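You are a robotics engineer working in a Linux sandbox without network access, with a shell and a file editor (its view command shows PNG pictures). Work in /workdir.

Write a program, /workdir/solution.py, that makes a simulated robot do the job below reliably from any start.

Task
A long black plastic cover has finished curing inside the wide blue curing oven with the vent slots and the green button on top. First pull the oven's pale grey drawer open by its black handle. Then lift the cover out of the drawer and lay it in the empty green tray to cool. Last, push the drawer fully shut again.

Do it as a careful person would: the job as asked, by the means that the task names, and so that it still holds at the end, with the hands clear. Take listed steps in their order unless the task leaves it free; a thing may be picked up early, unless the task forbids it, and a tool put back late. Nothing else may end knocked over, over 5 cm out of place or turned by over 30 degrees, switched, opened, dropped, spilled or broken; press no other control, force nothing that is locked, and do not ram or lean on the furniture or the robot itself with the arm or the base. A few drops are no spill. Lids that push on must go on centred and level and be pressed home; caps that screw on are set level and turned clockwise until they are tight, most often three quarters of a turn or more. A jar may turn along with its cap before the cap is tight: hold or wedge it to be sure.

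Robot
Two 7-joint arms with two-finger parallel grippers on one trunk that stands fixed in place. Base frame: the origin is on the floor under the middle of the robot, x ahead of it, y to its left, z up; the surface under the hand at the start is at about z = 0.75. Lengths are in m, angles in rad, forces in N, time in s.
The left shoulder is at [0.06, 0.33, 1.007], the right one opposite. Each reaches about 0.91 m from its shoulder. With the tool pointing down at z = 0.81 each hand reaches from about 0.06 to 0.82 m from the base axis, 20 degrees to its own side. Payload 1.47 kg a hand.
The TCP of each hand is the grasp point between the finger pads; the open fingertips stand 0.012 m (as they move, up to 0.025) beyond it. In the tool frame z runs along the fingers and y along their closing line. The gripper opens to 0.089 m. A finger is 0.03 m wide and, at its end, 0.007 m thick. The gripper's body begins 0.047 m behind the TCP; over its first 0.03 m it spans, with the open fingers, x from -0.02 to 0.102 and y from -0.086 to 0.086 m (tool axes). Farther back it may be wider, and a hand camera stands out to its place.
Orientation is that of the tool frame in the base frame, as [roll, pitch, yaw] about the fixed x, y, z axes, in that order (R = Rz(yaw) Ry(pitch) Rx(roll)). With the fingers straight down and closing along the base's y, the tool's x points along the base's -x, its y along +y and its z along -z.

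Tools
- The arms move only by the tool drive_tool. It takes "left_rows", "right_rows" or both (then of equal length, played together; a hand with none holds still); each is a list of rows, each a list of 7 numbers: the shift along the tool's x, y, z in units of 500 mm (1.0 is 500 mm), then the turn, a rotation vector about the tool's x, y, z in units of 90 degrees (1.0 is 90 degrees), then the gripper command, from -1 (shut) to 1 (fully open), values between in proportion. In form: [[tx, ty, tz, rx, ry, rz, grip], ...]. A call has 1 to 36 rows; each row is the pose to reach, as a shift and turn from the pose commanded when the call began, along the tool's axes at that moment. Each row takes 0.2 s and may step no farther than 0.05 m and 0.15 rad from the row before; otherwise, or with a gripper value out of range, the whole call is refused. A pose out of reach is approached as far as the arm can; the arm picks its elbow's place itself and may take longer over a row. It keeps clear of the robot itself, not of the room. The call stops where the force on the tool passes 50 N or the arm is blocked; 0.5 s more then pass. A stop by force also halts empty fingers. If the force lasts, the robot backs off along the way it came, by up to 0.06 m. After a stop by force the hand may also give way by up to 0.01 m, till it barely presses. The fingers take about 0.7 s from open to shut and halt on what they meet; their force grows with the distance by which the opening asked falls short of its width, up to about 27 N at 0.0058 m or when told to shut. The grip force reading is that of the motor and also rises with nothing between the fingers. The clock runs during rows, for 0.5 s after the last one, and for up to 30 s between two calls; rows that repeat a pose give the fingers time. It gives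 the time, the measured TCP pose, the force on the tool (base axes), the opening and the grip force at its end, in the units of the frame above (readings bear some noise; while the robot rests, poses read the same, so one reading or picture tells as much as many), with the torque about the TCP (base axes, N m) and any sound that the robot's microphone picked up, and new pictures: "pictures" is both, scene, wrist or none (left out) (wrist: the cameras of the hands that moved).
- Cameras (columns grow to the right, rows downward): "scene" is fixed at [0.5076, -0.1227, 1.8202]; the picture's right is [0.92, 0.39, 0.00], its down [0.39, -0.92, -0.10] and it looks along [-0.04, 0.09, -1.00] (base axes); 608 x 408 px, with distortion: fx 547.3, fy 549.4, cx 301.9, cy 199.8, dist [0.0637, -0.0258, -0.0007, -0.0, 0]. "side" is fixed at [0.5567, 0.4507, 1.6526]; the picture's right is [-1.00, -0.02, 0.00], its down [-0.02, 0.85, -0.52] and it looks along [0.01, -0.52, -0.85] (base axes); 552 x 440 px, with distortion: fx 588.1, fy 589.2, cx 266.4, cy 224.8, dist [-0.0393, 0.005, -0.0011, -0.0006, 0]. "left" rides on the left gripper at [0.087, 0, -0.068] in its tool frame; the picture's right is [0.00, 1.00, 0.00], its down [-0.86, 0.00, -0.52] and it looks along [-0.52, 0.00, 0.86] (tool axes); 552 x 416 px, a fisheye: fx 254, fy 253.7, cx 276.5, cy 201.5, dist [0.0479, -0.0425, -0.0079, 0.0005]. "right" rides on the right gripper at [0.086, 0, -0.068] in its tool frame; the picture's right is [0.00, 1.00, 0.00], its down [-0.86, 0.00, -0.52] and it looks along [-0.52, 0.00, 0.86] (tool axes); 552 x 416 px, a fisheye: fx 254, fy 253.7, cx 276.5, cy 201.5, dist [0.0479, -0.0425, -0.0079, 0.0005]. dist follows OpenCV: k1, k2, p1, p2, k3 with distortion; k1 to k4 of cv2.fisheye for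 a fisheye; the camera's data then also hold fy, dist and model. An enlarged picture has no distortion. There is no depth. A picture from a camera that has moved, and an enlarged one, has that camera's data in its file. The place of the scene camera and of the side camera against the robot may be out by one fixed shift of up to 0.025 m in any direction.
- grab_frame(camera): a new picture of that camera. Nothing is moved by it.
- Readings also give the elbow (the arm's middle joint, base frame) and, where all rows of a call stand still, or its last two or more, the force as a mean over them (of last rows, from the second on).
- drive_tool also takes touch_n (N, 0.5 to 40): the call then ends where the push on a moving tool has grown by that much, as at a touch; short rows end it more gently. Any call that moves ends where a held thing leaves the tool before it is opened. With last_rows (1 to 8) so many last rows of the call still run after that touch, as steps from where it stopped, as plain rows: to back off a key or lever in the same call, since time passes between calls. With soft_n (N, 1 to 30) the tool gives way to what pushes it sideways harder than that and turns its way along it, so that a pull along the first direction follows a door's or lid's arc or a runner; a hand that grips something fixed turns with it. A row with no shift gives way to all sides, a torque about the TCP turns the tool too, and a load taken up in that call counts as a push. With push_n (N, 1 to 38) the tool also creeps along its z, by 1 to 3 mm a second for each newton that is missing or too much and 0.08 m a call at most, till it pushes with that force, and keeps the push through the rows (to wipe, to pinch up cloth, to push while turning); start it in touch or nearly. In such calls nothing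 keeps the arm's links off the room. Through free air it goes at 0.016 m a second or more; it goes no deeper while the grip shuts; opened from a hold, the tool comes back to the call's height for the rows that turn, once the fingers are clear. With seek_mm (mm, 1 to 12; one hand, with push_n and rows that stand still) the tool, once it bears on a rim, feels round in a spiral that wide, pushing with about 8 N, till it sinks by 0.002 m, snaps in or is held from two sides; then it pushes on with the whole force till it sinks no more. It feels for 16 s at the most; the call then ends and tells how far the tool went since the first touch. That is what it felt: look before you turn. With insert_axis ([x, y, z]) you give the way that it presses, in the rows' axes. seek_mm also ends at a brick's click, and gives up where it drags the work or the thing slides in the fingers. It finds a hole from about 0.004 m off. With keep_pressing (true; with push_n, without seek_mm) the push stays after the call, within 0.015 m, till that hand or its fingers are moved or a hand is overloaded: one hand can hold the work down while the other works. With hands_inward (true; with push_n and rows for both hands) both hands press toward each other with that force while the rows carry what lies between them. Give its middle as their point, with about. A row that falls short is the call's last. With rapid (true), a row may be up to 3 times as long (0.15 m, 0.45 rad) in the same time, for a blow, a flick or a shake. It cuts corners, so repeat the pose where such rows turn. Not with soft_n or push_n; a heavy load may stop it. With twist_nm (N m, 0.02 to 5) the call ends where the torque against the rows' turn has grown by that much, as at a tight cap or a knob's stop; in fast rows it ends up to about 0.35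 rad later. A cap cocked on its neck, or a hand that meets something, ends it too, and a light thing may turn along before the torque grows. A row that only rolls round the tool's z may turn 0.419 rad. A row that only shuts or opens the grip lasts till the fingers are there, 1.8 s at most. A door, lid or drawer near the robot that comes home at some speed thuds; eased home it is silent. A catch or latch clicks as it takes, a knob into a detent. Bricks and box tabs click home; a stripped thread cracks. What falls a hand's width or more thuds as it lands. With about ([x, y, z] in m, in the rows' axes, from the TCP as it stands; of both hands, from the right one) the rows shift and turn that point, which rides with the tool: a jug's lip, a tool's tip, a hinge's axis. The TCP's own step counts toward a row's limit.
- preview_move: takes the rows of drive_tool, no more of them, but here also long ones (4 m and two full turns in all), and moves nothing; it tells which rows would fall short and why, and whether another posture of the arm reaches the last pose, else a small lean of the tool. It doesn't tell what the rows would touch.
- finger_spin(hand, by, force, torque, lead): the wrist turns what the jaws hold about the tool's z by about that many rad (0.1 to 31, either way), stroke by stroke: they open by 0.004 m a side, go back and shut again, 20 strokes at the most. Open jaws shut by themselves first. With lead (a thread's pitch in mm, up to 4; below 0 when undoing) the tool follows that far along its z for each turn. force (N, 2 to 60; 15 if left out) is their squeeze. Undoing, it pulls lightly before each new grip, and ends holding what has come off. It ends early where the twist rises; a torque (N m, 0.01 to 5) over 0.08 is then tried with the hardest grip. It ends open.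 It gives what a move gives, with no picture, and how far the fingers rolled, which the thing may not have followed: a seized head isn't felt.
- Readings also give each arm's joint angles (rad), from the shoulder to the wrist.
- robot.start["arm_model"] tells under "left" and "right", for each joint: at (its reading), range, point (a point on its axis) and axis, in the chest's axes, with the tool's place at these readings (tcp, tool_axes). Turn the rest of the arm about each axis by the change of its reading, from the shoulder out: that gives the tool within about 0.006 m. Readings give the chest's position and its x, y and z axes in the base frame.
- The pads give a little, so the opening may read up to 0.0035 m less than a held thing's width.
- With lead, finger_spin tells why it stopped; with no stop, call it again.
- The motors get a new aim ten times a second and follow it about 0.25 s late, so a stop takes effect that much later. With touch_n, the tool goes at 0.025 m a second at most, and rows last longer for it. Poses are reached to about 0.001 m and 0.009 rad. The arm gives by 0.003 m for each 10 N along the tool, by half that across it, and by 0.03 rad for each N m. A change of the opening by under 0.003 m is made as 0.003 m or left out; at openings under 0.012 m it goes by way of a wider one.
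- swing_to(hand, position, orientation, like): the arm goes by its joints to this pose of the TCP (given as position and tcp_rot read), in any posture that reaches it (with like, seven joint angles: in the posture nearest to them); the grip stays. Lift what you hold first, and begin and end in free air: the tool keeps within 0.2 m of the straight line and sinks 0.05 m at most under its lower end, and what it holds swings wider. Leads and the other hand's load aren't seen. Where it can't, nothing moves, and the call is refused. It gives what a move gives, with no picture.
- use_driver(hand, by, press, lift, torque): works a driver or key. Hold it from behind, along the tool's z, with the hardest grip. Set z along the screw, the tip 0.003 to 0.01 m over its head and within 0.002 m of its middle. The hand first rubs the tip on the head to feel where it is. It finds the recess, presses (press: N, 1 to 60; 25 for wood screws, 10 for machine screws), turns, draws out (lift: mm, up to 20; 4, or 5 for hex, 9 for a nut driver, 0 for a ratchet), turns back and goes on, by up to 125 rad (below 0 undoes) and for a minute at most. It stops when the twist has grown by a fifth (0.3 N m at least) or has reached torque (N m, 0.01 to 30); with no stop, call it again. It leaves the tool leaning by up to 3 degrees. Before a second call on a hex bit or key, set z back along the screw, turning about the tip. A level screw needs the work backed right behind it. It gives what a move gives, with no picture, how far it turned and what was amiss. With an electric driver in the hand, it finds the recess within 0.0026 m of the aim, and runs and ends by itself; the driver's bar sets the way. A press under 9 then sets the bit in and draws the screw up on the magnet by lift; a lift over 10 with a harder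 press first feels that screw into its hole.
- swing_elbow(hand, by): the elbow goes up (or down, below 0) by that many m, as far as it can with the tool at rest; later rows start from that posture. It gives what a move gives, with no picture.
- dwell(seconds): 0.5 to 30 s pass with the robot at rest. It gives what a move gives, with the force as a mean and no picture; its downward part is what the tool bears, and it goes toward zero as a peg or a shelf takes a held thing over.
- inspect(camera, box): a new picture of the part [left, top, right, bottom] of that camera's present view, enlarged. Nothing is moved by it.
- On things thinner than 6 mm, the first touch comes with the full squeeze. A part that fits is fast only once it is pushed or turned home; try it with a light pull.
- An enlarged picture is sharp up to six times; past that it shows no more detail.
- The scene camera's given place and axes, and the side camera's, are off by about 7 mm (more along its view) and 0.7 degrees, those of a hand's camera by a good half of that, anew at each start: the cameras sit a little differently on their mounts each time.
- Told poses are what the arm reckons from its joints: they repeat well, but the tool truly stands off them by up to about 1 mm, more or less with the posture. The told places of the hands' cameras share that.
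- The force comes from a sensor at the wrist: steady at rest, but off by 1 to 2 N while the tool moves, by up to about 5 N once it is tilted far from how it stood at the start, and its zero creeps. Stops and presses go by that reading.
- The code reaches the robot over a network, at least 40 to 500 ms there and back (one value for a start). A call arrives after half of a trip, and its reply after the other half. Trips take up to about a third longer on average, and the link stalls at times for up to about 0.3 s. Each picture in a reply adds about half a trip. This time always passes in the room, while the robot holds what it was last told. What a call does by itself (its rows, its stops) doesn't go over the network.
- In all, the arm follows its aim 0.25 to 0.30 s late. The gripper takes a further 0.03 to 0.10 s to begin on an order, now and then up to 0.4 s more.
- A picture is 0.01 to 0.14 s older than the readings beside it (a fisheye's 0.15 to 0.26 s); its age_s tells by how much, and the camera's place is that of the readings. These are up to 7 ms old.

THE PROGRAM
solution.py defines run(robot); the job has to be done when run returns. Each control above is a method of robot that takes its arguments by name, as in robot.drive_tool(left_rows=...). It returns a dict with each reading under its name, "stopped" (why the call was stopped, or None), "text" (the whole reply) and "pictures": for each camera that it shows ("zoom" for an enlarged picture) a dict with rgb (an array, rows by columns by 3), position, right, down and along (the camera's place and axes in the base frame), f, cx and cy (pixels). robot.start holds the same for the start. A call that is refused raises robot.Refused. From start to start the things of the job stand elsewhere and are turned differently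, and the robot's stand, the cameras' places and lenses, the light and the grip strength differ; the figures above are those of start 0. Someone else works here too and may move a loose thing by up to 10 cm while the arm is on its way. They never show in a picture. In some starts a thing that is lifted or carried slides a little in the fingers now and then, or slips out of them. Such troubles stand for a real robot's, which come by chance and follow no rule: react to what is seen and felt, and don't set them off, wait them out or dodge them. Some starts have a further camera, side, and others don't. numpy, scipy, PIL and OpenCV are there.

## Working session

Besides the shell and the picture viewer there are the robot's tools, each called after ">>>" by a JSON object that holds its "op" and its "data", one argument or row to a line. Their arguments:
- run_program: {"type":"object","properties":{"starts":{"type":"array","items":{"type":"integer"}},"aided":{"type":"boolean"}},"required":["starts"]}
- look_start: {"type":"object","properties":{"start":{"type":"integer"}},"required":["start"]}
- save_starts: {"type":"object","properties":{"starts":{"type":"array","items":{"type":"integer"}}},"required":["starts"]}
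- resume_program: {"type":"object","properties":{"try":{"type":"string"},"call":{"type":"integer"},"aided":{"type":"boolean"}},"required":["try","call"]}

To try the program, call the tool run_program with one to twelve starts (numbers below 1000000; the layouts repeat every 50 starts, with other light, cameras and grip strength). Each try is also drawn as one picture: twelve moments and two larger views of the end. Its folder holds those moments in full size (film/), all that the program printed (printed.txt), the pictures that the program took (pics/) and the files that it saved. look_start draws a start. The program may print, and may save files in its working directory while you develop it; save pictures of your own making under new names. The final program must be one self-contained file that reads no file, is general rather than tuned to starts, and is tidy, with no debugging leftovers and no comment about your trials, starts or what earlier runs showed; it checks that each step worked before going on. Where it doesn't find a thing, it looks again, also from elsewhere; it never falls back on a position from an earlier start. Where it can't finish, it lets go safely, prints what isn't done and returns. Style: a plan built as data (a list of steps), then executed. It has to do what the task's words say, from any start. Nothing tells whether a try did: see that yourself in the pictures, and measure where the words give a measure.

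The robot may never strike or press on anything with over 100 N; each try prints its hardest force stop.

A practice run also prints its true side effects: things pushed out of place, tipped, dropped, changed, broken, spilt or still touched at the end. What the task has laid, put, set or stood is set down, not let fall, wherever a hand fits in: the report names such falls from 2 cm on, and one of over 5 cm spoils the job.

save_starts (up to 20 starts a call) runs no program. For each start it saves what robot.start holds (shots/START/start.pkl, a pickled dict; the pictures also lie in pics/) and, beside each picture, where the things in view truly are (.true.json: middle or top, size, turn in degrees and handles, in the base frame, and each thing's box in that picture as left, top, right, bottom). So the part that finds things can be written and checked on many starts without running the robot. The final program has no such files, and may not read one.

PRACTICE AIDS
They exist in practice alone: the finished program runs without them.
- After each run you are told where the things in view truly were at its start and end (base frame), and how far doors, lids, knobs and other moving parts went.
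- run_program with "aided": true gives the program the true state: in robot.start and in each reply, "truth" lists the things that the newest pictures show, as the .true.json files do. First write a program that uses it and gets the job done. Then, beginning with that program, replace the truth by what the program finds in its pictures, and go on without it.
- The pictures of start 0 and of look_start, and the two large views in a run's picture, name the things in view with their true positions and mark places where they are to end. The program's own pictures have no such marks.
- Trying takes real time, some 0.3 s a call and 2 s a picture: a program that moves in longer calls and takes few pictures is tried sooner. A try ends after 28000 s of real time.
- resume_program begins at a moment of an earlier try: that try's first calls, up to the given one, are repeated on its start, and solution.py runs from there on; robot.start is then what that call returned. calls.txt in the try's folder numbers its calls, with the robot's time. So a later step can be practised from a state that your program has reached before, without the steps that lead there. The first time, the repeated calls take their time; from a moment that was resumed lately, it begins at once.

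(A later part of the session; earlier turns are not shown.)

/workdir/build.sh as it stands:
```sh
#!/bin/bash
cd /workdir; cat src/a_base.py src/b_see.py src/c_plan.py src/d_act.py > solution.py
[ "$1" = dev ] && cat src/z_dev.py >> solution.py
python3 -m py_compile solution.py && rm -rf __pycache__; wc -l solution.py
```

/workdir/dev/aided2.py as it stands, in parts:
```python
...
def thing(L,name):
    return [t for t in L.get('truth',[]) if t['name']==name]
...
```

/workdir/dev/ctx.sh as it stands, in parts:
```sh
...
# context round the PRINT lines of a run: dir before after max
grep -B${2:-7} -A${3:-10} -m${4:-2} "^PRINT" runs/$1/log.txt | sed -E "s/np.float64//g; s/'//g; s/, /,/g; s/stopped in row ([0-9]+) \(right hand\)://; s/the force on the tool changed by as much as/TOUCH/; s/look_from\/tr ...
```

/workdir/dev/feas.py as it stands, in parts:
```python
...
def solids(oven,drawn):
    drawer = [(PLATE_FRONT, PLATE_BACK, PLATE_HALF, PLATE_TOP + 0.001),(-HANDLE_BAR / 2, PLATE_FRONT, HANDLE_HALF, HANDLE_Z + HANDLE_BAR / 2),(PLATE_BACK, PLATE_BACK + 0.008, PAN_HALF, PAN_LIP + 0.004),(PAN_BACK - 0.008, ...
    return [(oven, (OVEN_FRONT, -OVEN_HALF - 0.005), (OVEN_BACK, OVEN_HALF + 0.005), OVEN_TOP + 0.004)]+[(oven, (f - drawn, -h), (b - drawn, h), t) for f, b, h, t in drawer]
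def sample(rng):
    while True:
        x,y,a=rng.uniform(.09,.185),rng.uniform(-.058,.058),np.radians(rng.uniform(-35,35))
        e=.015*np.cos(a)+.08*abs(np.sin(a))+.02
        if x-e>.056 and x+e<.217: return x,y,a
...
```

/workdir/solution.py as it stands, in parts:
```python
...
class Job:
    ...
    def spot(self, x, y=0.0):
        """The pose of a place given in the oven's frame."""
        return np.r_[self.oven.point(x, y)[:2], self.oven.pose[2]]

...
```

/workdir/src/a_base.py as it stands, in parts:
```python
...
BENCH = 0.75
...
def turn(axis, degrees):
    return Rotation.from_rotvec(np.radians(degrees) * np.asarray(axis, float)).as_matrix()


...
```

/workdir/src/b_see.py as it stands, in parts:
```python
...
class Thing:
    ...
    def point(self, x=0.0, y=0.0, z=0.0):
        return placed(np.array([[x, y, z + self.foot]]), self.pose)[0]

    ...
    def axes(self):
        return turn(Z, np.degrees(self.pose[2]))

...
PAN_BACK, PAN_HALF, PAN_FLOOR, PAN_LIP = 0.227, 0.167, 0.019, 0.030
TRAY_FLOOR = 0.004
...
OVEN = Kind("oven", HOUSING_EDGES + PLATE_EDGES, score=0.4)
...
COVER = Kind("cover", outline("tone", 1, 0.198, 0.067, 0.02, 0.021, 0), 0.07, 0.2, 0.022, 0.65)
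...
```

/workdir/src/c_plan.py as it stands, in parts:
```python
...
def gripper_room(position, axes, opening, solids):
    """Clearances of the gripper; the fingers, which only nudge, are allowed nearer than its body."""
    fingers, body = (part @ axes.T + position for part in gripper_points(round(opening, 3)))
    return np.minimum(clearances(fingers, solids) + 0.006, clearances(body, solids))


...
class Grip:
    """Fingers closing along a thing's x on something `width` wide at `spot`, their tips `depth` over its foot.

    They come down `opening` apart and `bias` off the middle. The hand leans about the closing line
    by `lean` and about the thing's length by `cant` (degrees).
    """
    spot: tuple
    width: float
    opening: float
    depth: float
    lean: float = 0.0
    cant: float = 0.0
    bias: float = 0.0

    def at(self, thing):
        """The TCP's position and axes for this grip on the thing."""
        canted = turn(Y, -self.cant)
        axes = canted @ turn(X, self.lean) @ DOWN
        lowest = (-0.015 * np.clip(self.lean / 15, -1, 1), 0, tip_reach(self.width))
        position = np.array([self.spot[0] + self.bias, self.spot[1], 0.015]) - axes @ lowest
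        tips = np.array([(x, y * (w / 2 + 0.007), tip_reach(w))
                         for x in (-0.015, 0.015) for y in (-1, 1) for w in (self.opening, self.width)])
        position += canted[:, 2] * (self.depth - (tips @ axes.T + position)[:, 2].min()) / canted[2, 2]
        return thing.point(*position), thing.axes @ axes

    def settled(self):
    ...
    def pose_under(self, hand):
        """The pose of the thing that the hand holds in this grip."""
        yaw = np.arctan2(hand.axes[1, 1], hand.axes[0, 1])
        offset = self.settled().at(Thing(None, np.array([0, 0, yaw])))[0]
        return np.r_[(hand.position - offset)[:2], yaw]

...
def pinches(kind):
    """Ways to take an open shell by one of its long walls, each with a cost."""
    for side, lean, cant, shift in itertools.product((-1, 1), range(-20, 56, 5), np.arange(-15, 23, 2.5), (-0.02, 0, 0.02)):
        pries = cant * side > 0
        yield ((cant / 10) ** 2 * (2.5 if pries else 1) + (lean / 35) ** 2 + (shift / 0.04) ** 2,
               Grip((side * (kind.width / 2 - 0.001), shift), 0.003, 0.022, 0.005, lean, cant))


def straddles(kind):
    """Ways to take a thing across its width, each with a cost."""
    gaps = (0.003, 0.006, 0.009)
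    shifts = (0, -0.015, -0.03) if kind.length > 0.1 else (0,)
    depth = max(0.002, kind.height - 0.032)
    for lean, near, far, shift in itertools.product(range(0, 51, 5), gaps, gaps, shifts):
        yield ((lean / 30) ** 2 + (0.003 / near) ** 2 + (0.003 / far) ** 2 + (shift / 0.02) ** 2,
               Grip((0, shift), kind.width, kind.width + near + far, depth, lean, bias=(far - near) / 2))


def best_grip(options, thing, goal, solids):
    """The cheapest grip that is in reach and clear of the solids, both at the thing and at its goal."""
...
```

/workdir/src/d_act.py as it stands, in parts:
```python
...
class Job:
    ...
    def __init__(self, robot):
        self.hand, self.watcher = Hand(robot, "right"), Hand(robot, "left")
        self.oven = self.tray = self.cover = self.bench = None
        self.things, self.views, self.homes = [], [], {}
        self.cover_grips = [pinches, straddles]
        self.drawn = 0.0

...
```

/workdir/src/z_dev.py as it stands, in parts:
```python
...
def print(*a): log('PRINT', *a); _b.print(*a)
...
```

View /workdir/dev/a.png

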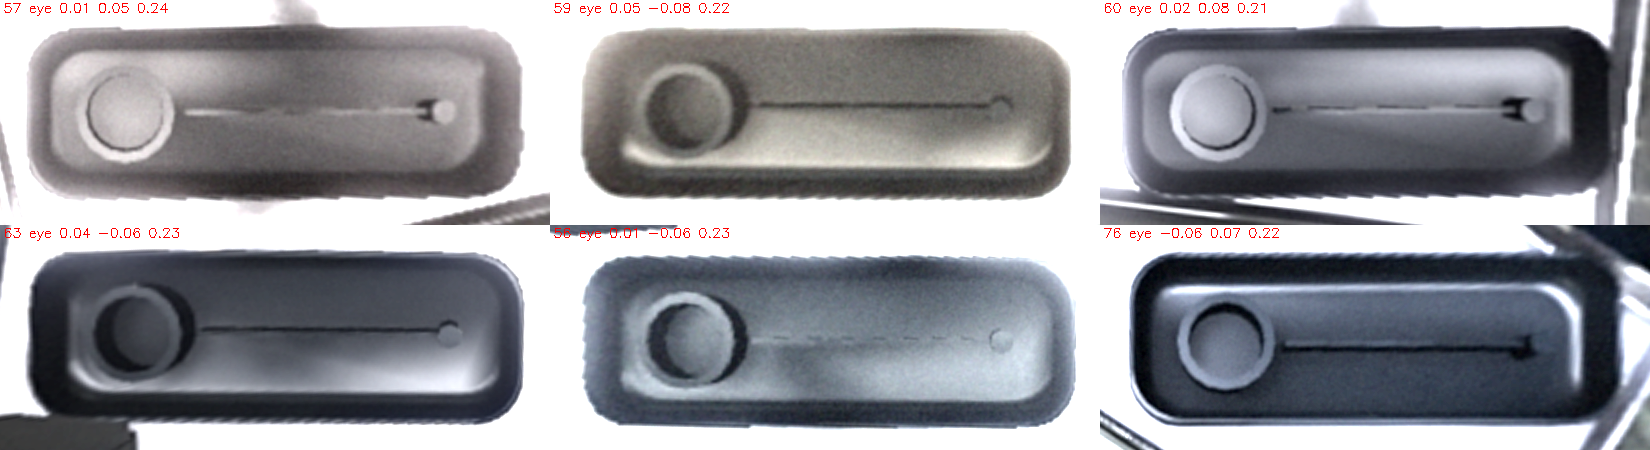

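```bash
cd /workdir && cp -r src src_ctx4 && python3 - <<'EOF'
import re
p='src/c_plan.py'; s=open(p).read()
s=s.replace("np.arange(-15, 23, 2.5), (-0.02, 0, 0.02)):","np.arange(-15, 41, 2.5), (-0.03, 0, 0.02)):")
s=s.replace("shift), 0.003, 0.022, 0.005, lean, cant))","shift), 0.003, 0.019, 0.005, lean, cant))")
open(p,'w').write(s)
EOF
./build.sh dev && cat >> solution.py <<'EOF'
_pinches = pinches
def pinches(kind): return [(c, g) for c, g in _pinches(kind) if g.spot[0] > 0 and g.cant >= 37]
EOF
```

```text
1179 solution.py
```

>>> {"op": "run_program", "data": {
  "starts": [77,62,59],
  "aided": true
}}

```text
start 77: the program ran to its end; ended at 66 s after 28 calls; force stops 0; side effects: yoke was dragged, not carried; picture: runs/019_start77/film.png
truly, at the start (base frame, m): curing box drawer middle [0.938, -0.02, 0.784], slid to 0.0 (shut 0.0, open 0.17); green pass tray top [0.443, 0.15, 0.754], turned 0.0 degrees; board brush middle [0.633, 0.13, 0.767], turned -90.0 degrees; white-dot hub bearing middle [0.74, 0.315, 0.775], slid to 0.0 (shut 0.0, open 0.007); white-dot spindle hub middle [0.74, 0.315, 0.761], turned -90.0 degrees; green pass tray middle [0.443, 0.15, 0.765], turned 0.0 degrees; yellow-dot hub bearing middle [0.745, 0.375, 0.775], slid to 0.0 (shut 0.0, open 0.007); white spacer middle [0.778, 0.262, 0.768], turned -90.0 degrees; yellow-dot spindle hub middle [0.745, 0.375, 0.761], turned -90.0 degrees; alcohol pad middle [0.699, 0.1, 0.757], turned -90.0 degrees; white spacer middle [0.787, 0.341, 0.768], turned -90.0 degrees; white spacer middle [0.799, 0.299, 0.768], turned -90.0 degrees; driver board middle [0.475, -0.14, 0.762], turned -88.0 degrees; red-dot hub bearing middle [0.74, 0.435, 0.775], slid to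 0.0 (shut 0.0, open 0.007); red-dot spindle hub middle [0.74, 0.435, 0.761], turned -90.0 degrees; white spacer middle [0.783, 0.402, 0.768], turned -90.0 degrees
truly, at the end (base frame, m): curing box drawer middle [0.782, -0.02, 0.784], slid to 0.156 (shut 0.0, open 0.17); black yoke cover middle [0.86, -0.052, 0.78], turned -92.0 degrees; green pass tray top [0.443, 0.15, 0.754], turned 0.0 degrees; lamp head middle [0.653, -0.1, 0.778], turned -82.0 degrees; lamp head middle [0.663, -0.175, 0.778], turned -100.0 degrees; curing box start button middle [0.94, -0.14, 0.88], slid to -0.0 (shut 0.0, open 0.004); sponge middle [0.628, 0.005, 0.765]; alcohol pad middle [0.699, 0.1, 0.757], turned -90.0 degrees; board brush middle [0.633, 0.13, 0.767], turned -90.0 degrees; driver board middle [0.475, -0.14, 0.762], turned -88.0 degrees; lamp head middle [0.625, 0.545, 0.778], turned -84.0 degrees; lamp head middle [0.62, 0.615, 0.778], turned -84.0 degrees; lid middle [0.865, 0.215, 0.791], turned -90.0 degrees; parts tub middle [0.865, 0.215, 0.771], turned -90.0 degrees; lamp head middle [0.715, 0.535, 0.778], turned -87.0 degrees; white spacer middle [0.778, 0.262, 0.768], turned -90.0 degrees
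truly, parts that move: curing box drawer slides from 0 (shut) to 170 (open) mm: 0 at the start, 0 to 156.2 on the way, 156 at the end; white-dot hub bearing slides from 0 (shut) to 7 (open) mm: 0 at the start, 0 to 0 on the way, 0 at the end; yellow-dot hub bearing slides from 0 (shut) to 7 (open) mm: 0 at the start, 0 to 0 on the way, 0 at the end; red-dot hub bearing slides from 0 (shut) to 7 (open) mm: 0 at the start, 0 to 0 on the way, 0 at the end; curing box start button slides from 0 (shut) to 4 (open) mm: -0 at the start, -0 to -0 on the way, -0 at the end; press ram slides from 0 (shut) to 50 (open) mm: 0 at the start, 0 to 0 on the way, 0 at the end; press lever turns from 0 (shut) to 110 (open) degrees: -0 at the start, -0 to -0 on the way, -0 at the end
lay the cover in the green tray: no clear grip on the cover is in reach
Not done: lay the cover in the green tray
Not done: push the drawer shut
Not done: take the hand clear

start 62: the program ran to its end; ended at 100 s after 51 calls; force stops 0; side effects: yoke was dragged, not carried; picture: runs/019_start62/film.png
truly, at the start (base frame, m): curing box drawer middle [0.938, -0.12, 0.784], slid to 0.0 (shut 0.0, open 0.17); green pass tray top [0.42, 0.004, 0.754], turned 0.0 degrees; lamp head middle [0.64, -0.321, 0.778], turned -100.0 degrees; driver board middle [0.452, -0.286, 0.762], turned -88.0 degrees; lamp head middle [0.63, -0.246, 0.778], turned -82.0 degrees; green pass tray middle [0.42, 0.004, 0.765], turned 0.0 degrees; sponge middle [0.605, -0.141, 0.765]; board brush middle [0.61, -0.016, 0.767], turned -90.0 degrees; alcohol pad middle [0.676, -0.046, 0.757], turned -90.0 degrees; white-dot hub bearing middle [0.74, 0.215, 0.775], slid to 0.0 (shut 0.0, open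 0.007); white-dot spindle hub middle [0.74, 0.215, 0.761], turned -90.0 degrees; yellow-dot hub bearing middle [0.745, 0.275, 0.775], slid to 0.0 (shut 0.0, open 0.007); white spacer middle [0.778, 0.162, 0.768], turned -90.0 degrees; motor lead middle [0.435, -0.688, 0.764]; yellow-dot spindle hub middle [0.745, 0.275, 0.761], turned -90.0 degrees; red-dot hub bearing middle [0.74, 0.335, 0.775], slid to 0.0 (shut 0.0, open 0.007)
truly, at the end (base frame, m): curing box drawer middle [0.771, -0.12, 0.784], slid to 0.1674 (shut 0.0, open 0.17); black yoke cover middle [0.802, -0.072, 0.78], turned 82.0 degrees; green pass tray top [0.42, 0.004, 0.754], turned 0.0 degrees; curing box start button middle [0.94, -0.24, 0.88], slid to -0.0 (shut 0.0, open 0.004); lamp head middle [0.63, -0.246, 0.778], turned -82.0 degrees; sponge middle [0.605, -0.141, 0.765]; lamp head middle [0.64, -0.321, 0.778], turned -100.0 degrees; alcohol pad middle [0.676, -0.046, 0.757], turned -90.0 degrees; board brush middle [0.61, -0.016, 0.767], turned -90.0 degrees; driver board middle [0.452, -0.286, 0.762], turned -88.0 degrees; lid middle [0.865, 0.115, 0.791], turned -90.0 degrees; lamp head middle [0.625, 0.445, 0.778], turned -84.0 degrees; parts tub middle [0.865, 0.115, 0.771], turned -90.0 degrees; white spacer middle [0.778, 0.162, 0.768], turned -90.0 degrees; lamp head middle [0.62, 0.515, 0.778], turned -84.0 degrees; green pass tray middle [0.42, 0.004, 0.765], turned 0.0 degrees
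truly, parts that move: curing box drawer slides from 0 (shut) to 170 (open) mm: 0 at the start, 0 to 170 on the way, 167.4 at the end; white-dot hub bearing slides from 0 (shut) to 7 (open) mm: 0 at the start, 0 to 0 on the way, 0 at the end; yellow-dot hub bearing slides from 0 (shut) to 7 (open) mm: 0 at the start, 0 to 0 on the way, 0 at the end; red-dot hub bearing slides from 0 (shut) to 7 (open) mm: 0 at the start, 0 to 0 on the way, 0 at the end; motor pinion turns from 0 (shut) to 360 (open) degrees: -0 at the start, -0 to -0 on the way, -0 at the end; curing box start button slides from 0 (shut) to 4 (open) mm: -0 at the start, -0 to -0 on the way, -0 at the end; press ram slides from 0 (shut) to 50 (open) mm: 0 at the start, 0 to 0 on the way, 0 at the end; press lever turns from 0 (shut) to 110 (open) degrees: -0 at the start, -0 to -0 on the way, -0 at the end
lay the cover in the green tray: stopped in row 6 (right hand): the held thing left the tool; the commanded pose is now the measured one
lay the cover in the green tray: the fingers missed the cover
lay the cover in the green tray: no clear grip on the cover is in reach
Not done: lay the cover in the green tray
Not done: push the drawer shut
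Not done: take the hand clear

start 59: the program ran to its end; ended at 136 s after 59 calls; force stops 0; side effects: none; picture: runs/019_start59/film.png
truly, at the start (base frame, m): curing box drawer middle [0.838, -0.07, 0.784], slid to 0.0 (shut 0.0, open 0.17); black yoke cover middle [0.91, -0.027, 0.78], turned -97.0 degrees; green pass tray top [0.32, 0.06, 0.754], turned 0.0 degrees; lamp head middle [0.54, -0.265, 0.778], turned -100.0 degrees; lamp head middle [0.53, -0.19, 0.778], turned -82.0 degrees; driver board middle [0.352, -0.23, 0.762], turned -88.0 degrees; sponge middle [0.505, -0.085, 0.765]; board brush middle [0.51, 0.04, 0.767], turned -90.0 degrees; green pass tray middle [0.32, 0.06, 0.765], turned 0.0 degrees; alcohol pad middle [0.576, 0.01, 0.757], turned -90.0 degrees; white-dot hub bearing middle [0.64, 0.265, 0.775], slid to 0.0 (shut 0.0, open 0.007); white-dot spindle hub middle [0.64, 0.265, 0.761], turned -90.0 degrees; white spacer middle [0.678, 0.212, 0.768], turned -90.0 degrees; curing box start button middle [0.84, -0.19, 0.88], slid to -0.0 (shut 0.0, open 0.004); yellow-dot hub bearing middle [0.645, 0.325, 0.775], slid to 0.0 (shut 0.0, open 0.007); white spacer middle [0.699, 0.249, 0.768], turned -90.0 degrees
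truly, at the end (base frame, m): curing box drawer middle [0.838, -0.07, 0.784], slid to -0.0 (shut 0.0, open 0.17); black yoke cover middle [0.321, 0.059, 0.765], turned -90.0 degrees; green pass tray top [0.32, 0.06, 0.754], turned 0.0 degrees; lamp head middle [0.54, -0.265, 0.778], turned -100.0 degrees; lamp head middle [0.53, -0.19, 0.778], turned -82.0 degrees; driver board middle [0.352, -0.23, 0.762], turned -88.0 degrees; sponge middle [0.505, -0.085, 0.765]; lamp head middle [0.525, 0.495, 0.778], turned -84.0 degrees; lamp head middle [0.52, 0.565, 0.778], turned -84.0 degrees; board brush middle [0.51, 0.04, 0.767], turned -90.0 degrees; curing box start button middle [0.84, -0.19, 0.88], slid to -0.0 (shut 0.0, open 0.004); alcohol pad middle [0.576, 0.01, 0.757], turned -90.0 degrees; green pass tray middle [0.32, 0.06, 0.765], turned 0.0 degrees; lamp head middle [0.615, 0.485, 0.778], turned -87.0 degrees; red-dot hub bearing middle [0.64, 0.385, 0.775], slid to 0.0 (shut 0.0, open 0.007); motor lead middle [0.335, -0.638, 0.764]
truly, parts that move: curing box drawer slides from 0 (shut) to 170 (open) mm: 0 at the start, 0 to 170 on the way, -0 at the end; white-dot hub bearing slides from 0 (shut) to 7 (open) mm: 0 at the start, 0 to 0 on the way, 0 at the end; curing box start button slides from 0 (shut) to 4 (open) mm: -0 at the start, -0 to -0 on the way, -0 at the end; yellow-dot hub bearing slides from 0 (shut) to 7 (open) mm: 0 at the start, 0 to 0 on the way, 0 at the end; motor pinion turns from 0 (shut) to 360 (open) degrees: -0 at the start, -0 to -0 on the way, -0 at the end; red-dot hub bearing slides from 0 (shut) to 7 (open) mm: 0 at the start, 0 to 0 on the way, 0 at the end; press ram slides from 0 (shut) to 50 (open) mm: 0 at the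 start, 0 to 0 on the way, 0 at the end; press lever turns from 0 (shut) to 110 (open) degrees: -0 at the start, -0 to -0 on the way, -0 at the end
```

```bash
cd /workdir && for d in 019_start62 019_start59; do grep -A22 -m1 "^GRIP" runs/$d/log.txt | sed -E "s/np.float64//g; s/'//g; s/, /,/g; s/look_from\/travel\///" | cut -c1-200; echo; done; grep -c . runs/019_start77/log.txt; grep -E "GRIP|FIT \[\('cover" runs/019_start77/log.txt
```

```text
GRIP Grip(spot=(0.034,0),width=0.003,opening=0.019,depth=0.005,lean=-10,cant=(37.5),bias=0.0) (0.621,0.0146) 0.1s
  27 63.1 move_cover/take/move [0.8242,-0.1599,0.9149] F [0.1,-0.6,0.3] w 0.0888  
VIEW 8 call 28 move_cover/take/look_from/view right
SEARCH move_cover/take/sight cover 1  [(0.99,1)] 0.2s
FIT [(cover,[0.8235,-0.1499,-0.2032],[0.5,1.1,0.4])] []
  29 65.1 move_cover/take/move [0.8392,-0.1588,0.9163] F [0.1,-0.6,0.3] w 0.0185  
  30 66.7 move_cover/take/move [0.8395,-0.1588,0.8554] F [-0.2,-0.8,0.6] w 0.0185  
  31 69.3 move_cover/take/feel [0.8395,-0.1597,0.8052] F [-0.3,-0.5,0.1] w 0.0185  
  32 70.8 move_cover/take/move [0.84,-0.159,0.8065] F [0.4,-1.4,3.1] w 0.0063  
  33 72.4 move_cover/lift_out/carry/move [0.8389,-0.1594,0.8251] F [-0.2,-0.7,1.2] w 0.0044  
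  34 73.3 move_cover/lift_out/carry/move [0.8396,-0.1581,0.8256] F [0.0,-0.9,1.9] w 0.0044  
  35 74.8 move_cover/lift_out/carry/move [0.8397,-0.1587,0.8514] F [-0.2,-0.5,0.6] w 0.0 stopped in row 6 (right hand): the held thing left the tool; the commanded  
PRINT lay the cover in the green tray: stopped in row 6 (right hand): the held thing left the tool; the commanded pose is now the measured one
  36 76.2 let_go [0.8397,-0.1587,0.8515] F [-0.3,-0.5,0.2] w 0.0  
  37 77.9 let_go [0.8396,-0.1587,0.92] F [-0.1,-0.4,0.3] w 0.0  
  38 80.5 move_cover/find_cover/look_down/move [0.7361,-0.1906,0.9805] F [-0.5,0.3,0.0] w 0.0888  
VIEW 9 call 39 move_cover/find_cover/look_down/look_from/view right
SEARCH move_cover/find_cover cover 1  [(1.0,1)] 0.3s
FIT [(cover,[0.8314,-0.1509,-0.1388],[1.4,0.1,0.0])] []
GRIP Grip(spot=(0.034,0),width=0.003,opening=0.019,depth=0.005,lean=0,cant=(37.5),bias=0.0) (0.609,0.0186) 0.0s
  40 83.4 move_cover/take/move [0.8351,-0.1537,0.9135] F [-0.5,-0.3,0.2] w 0.0888  
VIEW 10 call 41 move_cover/take/look_from/view right
SEARCH move_cover/take/sight cover 1  [(0.95,1)] 0.2s

GRIP Grip(spot=(0.034,0),width=0.003,opening=0.019,depth=0.005,lean=0,cant=(37.5),bias=0.0) (0.571,0.0178) 0.0s
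  27 66.5 move_cover/take/move [0.7451,-0.0305,0.9135] F [0.2,-0.3,0.4] w 0.0887  
VIEW 8 call 28 move_cover/take/look_from/view right
SEARCH move_cover/take/sight cover 1  [(0.95,0)] 0.2s
FIT [(cover,[0.7407,-0.0272,-0.1202],[0.7,-0.2,0.1])] []
  29 68.4 move_cover/take/move [0.7602,-0.0304,0.914] F [0.2,-0.2,0.4] w 0.0184  
  30 70.2 move_cover/take/move [0.7584,-0.0297,0.8534] F [0.3,-0.4,0.3] w 0.0184  
  31 73.0 move_cover/take/feel [0.7594,-0.0289,0.8044] F [0.3,-0.2,0.5] w 0.0184  
  32 74.6 move_cover/take/move [0.7594,-0.0289,0.8052] F [1.4,-0.3,2.6] w 0.0065  
  33 76.4 move_cover/lift_out/carry/move [0.7593,-0.0289,0.8235] F [0.3,0.0,1.2] w 0.0049  
  34 77.6 move_cover/lift_out/carry/move [0.7546,-0.0299,0.8242] F [1.1,0.0,2.2] w 0.0049  
  35 83.0 move_cover/lift_out/carry/move [0.754,-0.029,0.9355] F [0.2,-0.1,-0.4] w 0.0029  
  36 86.5 move_cover/lay_in_tray/carry/move [0.3533,0.0608,0.9359] F [0.3,-0.3,-0.9] w 0.0029  
VIEW 9 call 37 move_cover/lay_in_tray/view left
SEARCH move_cover/lay_in_tray/sight tray 1  [(0.55,0),(0.39,147)] 0.8s
FIT [(tray,[0.3208,0.0592,0.0112],[0.8,-0.8,0.6])] []
  38 89.8 move_cover/lay_in_tray/set_down/carry/move [0.355,0.0602,0.8279] F [0.2,0.0,-1.1] w 0.0029  
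  39 92.5 move_cover/lay_in_tray/set_down/feel [0.3553,0.0601,0.7954] F [0.1,-0.6,0.9] w 0.0029 stopped in row 9 (right hand): the force on the tool changed by as much as  
  40 93.8 move_cover/lay_in_tray/set_down/feel [0.3553,0.0601,0.7954] F [-0.1,-0.3,0.7] w 0.0029 stopped in row 3 (right hand): the force on the tool changed by as much as  
  41 95.4 move_cover/lay_in_tray/set_down/move [0.3541,0.0603,0.7952] F [0.2,0.0,0.0] w 0.02  
  42 97.6 move_cover/lay_in_tray/set_down/move [0.354,0.0592,0.8933] F [0.4,-0.1,-0.1] w 0.02  
  43 98.7 move_cover/find_cover/look_down/rise/move [0.3543,0.0594,0.9199] F [0.4,0.0,-0.2] w 0.02  
  44 100.5 move_cover/find_cover/look_down/move [0.3216,-0.0115,0.9796] F [0.1,0.1,-0.1] w 0.0887  

47
FIT [('cover', [0.8607, -0.0528, -0.0529], [0.7, -0.8, -1.0])] []
GRIP None None 0.1s
GRIP None None 0.0s
```

```bash
cd /workdir && python3 - <<'EOF'
p='src/c_plan.py'; s=open(p).read()
s=s.replace("np.arange(-15, 41, 2.5), (-0.03, 0, 0.02)):","np.arange(-15, 23, 2.5), (-0.03, 0, 0.02)):")
s=s.replace('''    They come down `opening` apart and `bias` off the middle. The hand leans about the closing line
    by `lean` and about the thing's length by `cant` (degrees).
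''','''    They come down `opening` apart and `bias` off the middle. The hand leans about the closing line
    by `lean` and across it by `cant`; all this is turned about the thing's middle by `heading` (degrees).
''')
s=s.replace("    bias: float = 0.0\n\n","    bias: float = 0.0\n    heading: float = 0.0\n\n")
s=s.replace("        return thing.point(*position), thing.axes @ axes\n","        frame = thing.axes @ turn(Z, self.heading)\n        return thing.point() + frame @ position, frame @ axes\n")
s=s.replace("yaw = np.arctan2(hand.axes[1, 1], hand.axes[0, 1])\n","yaw = np.arctan2(hand.axes[1, 1], hand.axes[0, 1]) - np.radians(self.heading)\n")
s=s.replace('''def straddles(kind):''','''def end_pinches(kind):
    """Ways to take an open shell by its right end wall, each with a cost."""
    for lean, cant in itertools.product(np.arange(0, 41, 2.5), (0, -5, -10)):
        yield ((lean / 35) ** 2 + (cant / 10) ** 2,
               Grip((kind.length / 2 - 0.001, -0.008 * min(lean / 15, 1)), 0.003, 0.016, 0.005, lean, cant, heading=-90))


def straddles(kind):''')
open(p,'w').write(s)
EOF
cat > dev/feas2.py <<'EOF'
exec(open('dev/feas.py').read().split("if __name__")[0])
sets={'p':list(pinches(COVER)),'e':list(end_pinches(COVER))}
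for H in [(0.853,-.02),(0.853,-.12)]:
    oven=Thing(OVEN,np.r_[H,0.]); goal=Thing(COVER,np.r_[H[0]-.41,H[1]+.17,0],BENCH+TRAY_FLOOR)
    rng=np.random.default_rng(0); S=[(.163,-.032,-.035)]+[sample(rng) for _ in range(24)]
    print(H)
    for x,y,a in S:
        out=[]
        for drawn in (.156,.17):
          c=Thing(COVER,np.r_[H[0]+x-drawn,H[1]+y,a],BENCH+PAN_FLOOR)
          for k,o in sets.items():
            g=best_grip(o,c,goal,solids(oven,drawn))
            out.append('%-22s'%(g and '%s s%d l%d c%d r%d'%('E' if g.heading else 'NF'[g.spot[0]>0],g.spot[1]*1e3,g.lean,g.cant,1e3*gripper_room(*g.at(c),g.opening,solids(oven,drawn)).min())))
        print('  %.3f %+.3f %+3d'%(x,y,np.degrees(a)),*out,flush=True)
EOF
OMP_NUM_THREADS=1 timeout 570 python3 dev/feas2.py
```

```text
(0.853, -0.02)
  0.163 -0.032  -2 N s-30 l30 c15 r5      E s-8 l32 c0 r10       N s-30 l35 c10 r10     E s-8 l30 c0 r14      
  0.148 +0.027  +3 None                   E s-8 l30 c-5 r9       None                   E s-8 l27 c0 r12      
  0.107 +0.042  +2 None                   E s-8 l22 c0 r14       F s-30 l35 c22 r11     E s-8 l20 c0 r18      
  0.159 +0.003 -13 None                   E s-8 l25 c-5 r11      N s0 l40 c5 r5         E s-8 l25 c0 r14      
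  0.136 +0.045 +30 None                   None                   None                   E s-8 l40 c0 r13      
  0.124 +0.008 -12 F s-30 l45 c15 r12     E s-8 l17 c0 r5        F s-30 l45 c10 r19     E s-5 l10 c-5 r10     
  0.146 -0.019  -7 None                   E s-8 l27 c0 r12       F s-30 l30 c22 r11     E s-8 l25 c0 r15      
  0.122 -0.041  -3 F s-30 l35 c20 r13     E s-8 l25 c0 r17       F s-30 l30 c17 r24     E s-8 l20 c0 r16      
  0.128 -0.035 -28 F s-30 l40 c2 r14      None                   F s-30 l35 c2 r18      None                  
  0.145 -0.023 +12 None                   E s-8 l35 c0 r10       None                   E s-8 l32 c0 r14      
  0.109 +0.051  -9 None                   None                   F s-30 l40 c12 r11     None                  
  0.132 +0.053  +0 None                   E s-8 l27 c0 r12       None                   E s-8 l25 c0 r15      
  0.137 +0.003 +20 None                   E s-8 l37 c0 r11       None                   E s-8 l35 c0 r15      
  0.129 +0.027 +14 None                   E s-8 l30 c0 r8        None                   E s-8 l30 c-5 r13     
  0.141 -0.007 +30 None                   None                   None                   E s-8 l40 c0 r10      
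  0.143 -0.028 -18 F s-30 l45 c17 r8      E s-8 l22 c0 r5        F s-30 l55 c7 r12      E s-8 l17 c0 r11      
  0.117 +0.010  +3 None                   E s-8 l25 c0 r14       None                   E s-8 l22 c0 r16      
  0.129 +0.037  +8 None                   E s-8 l27 c0 r9        None                   E s-8 l27 c0 r12      
  0.146 +0.040 -24 F s-30 l45 c15 r8      None                   F s-30 l50 c5 r15      None                  
  0.152 -0.026 +14 None                   E s-8 l37 c0 r9        N s-30 l25 c17 r6      E s-8 l35 c0 r13      
  0.136 +0.055 +19 None                   E s-8 l37 c0 r9        None                   E s-8 l35 c0 r14      
  0.128 +0.048  +4 None                   E s-8 l27 c0 r12       None                   E s-8 l25 c0 r15      
  0.145 -0.035  +1 None                   E s-8 l27 c0 r8        None                   E s-8 l27 c0 r13      
  0.140 -0.048 +33 None                   None                   N s-30 l0 c17 r6       E s-8 l40 c0 r7       
  0.144 -0.057 +19 None                   E s-8 l40 c0 r10       None                   E s-8 l37 c0 r15      
(0.853, -0.12)
  0.163 -0.032  -2 N s0 l25 c12 r9        E s-8 l32 c0 r10       N s0 l20 c10 r12       E s-8 l30 c0 r14      
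  0.148 +0.027  +3 None                   E s-8 l30 c0 r10       None                   E s-8 l27 c0 r12      
  0.107 +0.042  +2 F s-30 l20 c20 r13     E s-8 l22 c0 r14       F s-30 l20 c17 r16     E s-8 l17 c0 r15      
  0.159 +0.003 -13 N s20 l35 c7 r9        E s-8 l27 c0 r12       N s20 l35 c5 r12       E s-8 l25 c0 r14      
  0.136 +0.045 +30 None                   None                   None                   E s-8 l40 c0 r13      
  0.124 +0.008 -12 F s-30 l40 c12 r13     E s-8 l17 c0 r5        F s-30 l40 c7 r20      E s-5 l10 c0 r12      
  0.146 -0.019  -7 None                   E s-8 l27 c0 r12       F s-30 l25 c20 r7      E s-8 l25 c0 r15      
  0.122 -0.041  -3 F s-30 l20 c17 r10     E s-8 l25 c0 r17       F s-30 l20 c15 r21     E s-8 l20 c0 r16      
  0.128 -0.035 -28 F s-30 l35 c2 r16      None                   F s0 l40 c2 r19        None                  
  0.145 -0.023 +12 None                   E s-8 l35 c0 r10       None                   E s-8 l32 c0 r14      
  0.109 +0.051  -9 F s-30 l45 c10 r11     E s-5 l10 c0 r5        F s-30 l40 c7 r16      E s-4 l7 c0 r7        
  0.132 +0.053  +0 None                   E s-8 l27 c0 r12       F s-30 l20 c22 r19     E s-8 l25 c0 r15      
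  0.137 +0.003 +20 None                   E s-8 l37 c0 r11       None                   E s-8 l35 c0 r15      
  0.129 +0.027 +14 None                   E s-8 l30 c0 r8        None                   E s-8 l30 c-5 r13     
  0.141 -0.007 +30 N s-30 l0 c15 r7       None                   N s-30 l0 c12 r8       E s-8 l40 c0 r10      
  0.143 -0.028 -18 F s-30 l45 c15 r5      E s-8 l20 c0 r7        N s20 l25 c2 r5        E s-8 l17 c0 r11      
  0.117 +0.010  +3 F s0 l20 c22 r18       E s-8 l25 c0 r14       F s-30 l15 c17 r24     E s-8 l22 c0 r16      
  0.129 +0.037  +8 None                   E s-8 l27 c0 r9        None                   E s-8 l27 c0 r12      
  0.146 +0.040 -24 F s-30 l45 c10 r6      None                   F s-30 l50 c2 r15      E s-5 l10 c0 r6       
  0.152 -0.026 +14 N s-30 l5 c15 r5       E s-8 l37 c0 r9        N s-30 l-5 c10 r10     E s-8 l35 c0 r13      
  0.136 +0.055 +19 None                   E s-8 l35 c0 r8        None                   E s-8 l35 c0 r14      
  0.128 +0.048  +4 None                   E s-8 l27 c0 r12       F s-30 l20 c22 r20     E s-8 l25 c0 r15      
  0.145 -0.035  +1 None                   E s-8 l27 c0 r8        F s-30 l10 c22 r5      E s-8 l27 c0 r13      
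  0.140 -0.048 +33 N s-30 l0 c15 r7       None                   N s-30 l5 c12 r12      E s-8 l40 c0 r7       
  0.144 -0.057 +19 N s-30 l-15 c10 r5     E s-8 l40 c0 r10       N s-30 l-10 c7 r8      E s-8 l37 c0 r15      
```

```bash
cd /workdir && python3 - <<'EOF'
p='src/c_plan.py'; s=open(p).read()
s=s.replace("itertools.product(np.arange(0, 41, 2.5), (0, -5, -10)):","itertools.product(np.arange(0, 51, 2.5), (0, -5, -10)):")
open(p,'w').write(s)
p='src/d_act.py'; s=open(p).read()
s=s.replace("self.cover_grips = [pinches, straddles]","self.cover_grips = [pinches, end_pinches, straddles]")
open(p,'w').write(s)
EOF
./build.sh dev && cat >> solution.py <<'EOF'
def pinches(kind): return []
EOF
```

```text
1188 solution.py
```

>>> {"op": "run_program", "data": {
  "starts": [77,62,59],
  "aided": true
}}

```text
start 77: the program ran to its end; ended at 131 s after 56 calls; force stops 0; side effects: none; picture: runs/020_start77/film.png
truly, at the start (base frame, m): curing box drawer middle [0.938, -0.02, 0.784], slid to 0.0 (shut 0.0, open 0.17); green pass tray top [0.443, 0.15, 0.754], turned 0.0 degrees; board brush middle [0.633, 0.13, 0.767], turned -90.0 degrees; white-dot hub bearing middle [0.74, 0.315, 0.775], slid to 0.0 (shut 0.0, open 0.007); white-dot spindle hub middle [0.74, 0.315, 0.761], turned -90.0 degrees; green pass tray middle [0.443, 0.15, 0.765], turned 0.0 degrees; yellow-dot hub bearing middle [0.745, 0.375, 0.775], slid to 0.0 (shut 0.0, open 0.007); white spacer middle [0.778, 0.262, 0.768], turned -90.0 degrees; yellow-dot spindle hub middle [0.745, 0.375, 0.761], turned -90.0 degrees; alcohol pad middle [0.699, 0.1, 0.757], turned -90.0 degrees; white spacer middle [0.787, 0.341, 0.768], turned -90.0 degrees; white spacer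 middle [0.799, 0.299, 0.768], turned -90.0 degrees; driver board middle [0.475, -0.14, 0.762], turned -88.0 degrees; red-dot hub bearing middle [0.74, 0.435, 0.775], slid to 0.0 (shut 0.0, open 0.007); red-dot spindle hub middle [0.74, 0.435, 0.761], turned -90.0 degrees; white spacer middle [0.783, 0.402, 0.768], turned -90.0 degrees
truly, at the end (base frame, m): curing box drawer middle [0.938, -0.02, 0.784], slid to -0.0 (shut 0.0, open 0.17); black yoke cover middle [0.442, 0.148, 0.765], turned -90.0 degrees; green pass tray top [0.443, 0.15, 0.754], turned 0.0 degrees; driver board middle [0.475, -0.14, 0.762], turned -88.0 degrees; lamp head middle [0.663, -0.175, 0.778], turned -100.0 degrees; lamp head middle [0.625, 0.545, 0.778], turned -84.0 degrees; lamp head middle [0.653, -0.1, 0.778], turned -82.0 degrees; lamp head middle [0.62, 0.615, 0.778], turned -84.0 degrees; motor lead middle [0.435, -0.588, 0.764]; white connector middle [0.345, -0.586, 0.753], turned 178.0 degrees; lamp head middle [0.715, 0.535, 0.778], turned -87.0 degrees; red-dot hub bearing middle [0.74, 0.435, 0.775], slid to 0.0 (shut 0.0, open 0.007); lamp head middle [0.71, 0.61, 0.778], turned -101.0 degrees; yellow-dot hub bearing middle [0.745, 0.375, 0.775], slid to 0.0 (shut 0.0, open 0.007); red-dot spindle hub middle [0.74, 0.435, 0.761], turned -90.0 degrees; green pass tray middle [0.443, 0.15, 0.765], turned 0.0 degrees
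truly, parts that move: curing box drawer slides from 0 (shut) to 170 (open) mm: 0 at the start, 0 to 156.6 on the way, -0 at the end; white-dot hub bearing slides from 0 (shut) to 7 (open) mm: 0 at the start, 0 to 0 on the way, 0 at the end; yellow-dot hub bearing slides from 0 (shut) to 7 (open) mm: 0 at the start, 0 to 0 on the way, 0 at the end; red-dot hub bearing slides from 0 (shut) to 7 (open) mm: 0 at the start, 0 to 0 on the way, 0 at the end; curing box start button slides from 0 (shut) to 4 (open) mm: -0 at the start, -0 to -0 on the way, -0 at the end; press ram slides from 0 (shut) to 50 (open) mm: 0 at the start, 0 to 0 on the way, 0 at the end; press lever turns from 0 (shut) to 110 (open) degrees: -0 at the start, -0 to -0 on the way, -0 at the end

start 62: the program ran to its end; ended at 126 s after 58 calls; force stops 0; side effects: none; picture: runs/020_start62/film.png
truly, at the start (base frame, m): curing box drawer middle [0.938, -0.12, 0.784], slid to 0.0 (shut 0.0, open 0.17); green pass tray top [0.42, 0.004, 0.754], turned 0.0 degrees; lamp head middle [0.64, -0.321, 0.778], turned -100.0 degrees; driver board middle [0.452, -0.286, 0.762], turned -88.0 degrees; lamp head middle [0.63, -0.246, 0.778], turned -82.0 degrees; green pass tray middle [0.42, 0.004, 0.765], turned 0.0 degrees; sponge middle [0.605, -0.141, 0.765]; board brush middle [0.61, -0.016, 0.767], turned -90.0 degrees; alcohol pad middle [0.676, -0.046, 0.757], turned -90.0 degrees; white-dot hub bearing middle [0.74, 0.215, 0.775], slid to 0.0 (shut 0.0, open 0.007); white-dot spindle hub middle [0.74, 0.215, 0.761], turned -90.0 degrees; yellow-dot hub bearing middle [0.745, 0.275, 0.775], slid to 0.0 (shut 0.0, open 0.007); white spacer middle [0.778, 0.162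, 0.768], turned -90.0 degrees; motor lead middle [0.435, -0.688, 0.764]; yellow-dot spindle hub middle [0.745, 0.275, 0.761], turned -90.0 degrees; red-dot hub bearing middle [0.74, 0.335, 0.775], slid to 0.0 (shut 0.0, open 0.007)
truly, at the end (base frame, m): curing box drawer middle [0.938, -0.12, 0.784], slid to -0.0 (shut 0.0, open 0.17); black yoke cover middle [0.417, 0.006, 0.765], turned 90.0 degrees; green pass tray top [0.42, 0.004, 0.754], turned 0.0 degrees; driver board middle [0.452, -0.286, 0.762], turned -88.0 degrees; lamp head middle [0.63, -0.246, 0.778], turned -82.0 degrees; lamp head middle [0.64, -0.321, 0.778], turned -100.0 degrees; sponge middle [0.605, -0.141, 0.765]; lamp head middle [0.625, 0.445, 0.778], turned -84.0 degrees; green pass tray middle [0.42, 0.004, 0.765], turned 0.0 degrees; board brush middle [0.61, -0.016, 0.767], turned -90.0 degrees; lamp head middle [0.62, 0.515, 0.778], turned -84.0 degrees; alcohol pad middle [0.676, -0.046, 0.757], turned -90.0 degrees; lamp head middle [0.715, 0.435, 0.778], turned -87.0 degrees; red-dot hub bearing middle [0.74, 0.335, 0.775], slid to 0.0 (shut 0.0, open 0.007); yellow-dot hub bearing middle [0.745, 0.275, 0.775], slid to 0.0 (shut 0.0, open 0.007)
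truly, parts that move: curing box drawer slides from 0 (shut) to 170 (open) mm: 0 at the start, 0 to 170 on the way, -0 at the end; white-dot hub bearing slides from 0 (shut) to 7 (open) mm: 0 at the start, 0 to 0 on the way, 0 at the end; yellow-dot hub bearing slides from 0 (shut) to 7 (open) mm: 0 at the start, 0 to 0 on the way, 0 at the end; red-dot hub bearing slides from 0 (shut) to 7 (open) mm: 0 at the start, 0 to 0 on the way, 0 at the end; motor pinion turns from 0 (shut) to 360 (open) degrees: -0 at the start, -0 to -0 on the way, -0 at the end; curing box start button slides from 0 (shut) to 4 (open) mm: -0 at the start, -0 to -0 on the way, -0 at the end; press ram slides from 0 (shut) to 50 (open) mm: 0 at the start, 0 to 0 on the way, 0 at the end; press lever turns from 0 (shut) to 110 (open) degrees: -0 at the start, -0 to -0 on the way, -0 at the end

start 59: the program ran to its end; ended at 134 s after 57 calls; force stops 0; side effects: none; picture: runs/020_start59/film.png
truly, at the start (base frame, m): curing box drawer middle [0.838, -0.07, 0.784], slid to 0.0 (shut 0.0, open 0.17); black yoke cover middle [0.91, -0.027, 0.78], turned -97.0 degrees; green pass tray top [0.32, 0.06, 0.754], turned 0.0 degrees; lamp head middle [0.54, -0.265, 0.778], turned -100.0 degrees; lamp head middle [0.53, -0.19, 0.778], turned -82.0 degrees; driver board middle [0.352, -0.23, 0.762], turned -88.0 degrees; sponge middle [0.505, -0.085, 0.765]; board brush middle [0.51, 0.04, 0.767], turned -90.0 degrees; green pass tray middle [0.32, 0.06, 0.765], turned 0.0 degrees; alcohol pad middle [0.576, 0.01, 0.757], turned -90.0 degrees; white-dot hub bearing middle [0.64, 0.265, 0.775], slid to 0.0 (shut 0.0, open 0.007); white-dot spindle hub middle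 [0.64, 0.265, 0.761], turned -90.0 degrees; white spacer middle [0.678, 0.212, 0.768], turned -90.0 degrees; curing box start button middle [0.84, -0.19, 0.88], slid to -0.0 (shut 0.0, open 0.004); yellow-dot hub bearing middle [0.645, 0.325, 0.775], slid to 0.0 (shut 0.0, open 0.007); white spacer middle [0.699, 0.249, 0.768], turned -90.0 degrees
truly, at the end (base frame, m): curing box drawer middle [0.838, -0.07, 0.784], slid to -0.0 (shut 0.0, open 0.17); black yoke cover middle [0.32, 0.063, 0.765], turned -90.0 degrees; green pass tray top [0.32, 0.06, 0.754], turned 0.0 degrees; lamp head middle [0.54, -0.265, 0.778], turned -100.0 degrees; lamp head middle [0.53, -0.19, 0.778], turned -82.0 degrees; driver board middle [0.352, -0.23, 0.762], turned -88.0 degrees; sponge middle [0.505, -0.085, 0.765]; lamp head middle [0.525, 0.495, 0.778], turned -84.0 degrees; lamp head middle [0.52, 0.565, 0.778], turned -84.0 degrees; board brush middle [0.51, 0.04, 0.767], turned -90.0 degrees; alcohol pad middle [0.576, 0.01, 0.757], turned -90.0 degrees; curing box start button middle [0.84, -0.19, 0.88], slid to -0.0 (shut 0.0, open 0.004); green pass tray middle [0.32, 0.06, 0.765], turned 0.0 degrees; lamp head middle [0.615, 0.485, 0.778], turned -87.0 degrees; red-dot hub bearing middle [0.64, 0.385, 0.775], slid to 0.0 (shut 0.0, open 0.007); motor lead middle [0.335, -0.638, 0.764]
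truly, parts that move: curing box drawer slides from 0 (shut) to 170 (open) mm: 0 at the start, 0 to 170 on the way, -0 at the end; white-dot hub bearing slides from 0 (shut) to 7 (open) mm: 0 at the start, 0 to 0 on the way, 0 at the end; curing box start button slides from 0 (shut) to 4 (open) mm: -0 at the start, -0 to -0 on the way, -0 at the end; yellow-dot hub bearing slides from 0 (shut) to 7 (open) mm: 0 at the start, 0 to 0 on the way, 0 at the end; motor pinion turns from 0 (shut) to 360 (open) degrees: -0 at the start, -0 to -0 on the way, -0 at the end; red-dot hub bearing slides from 0 (shut) to 7 (open) mm: 0 at the start, 0 to 0 on the way, 0 at the end; press ram slides from 0 (shut) to 50 (open) mm: 0 at the start, 0 to 0 on the way, 0 at the end; press lever turns from 0 (shut) to 110 (open) degrees: -0 at the start, -0 to -0 on the way, -0 at the end
```

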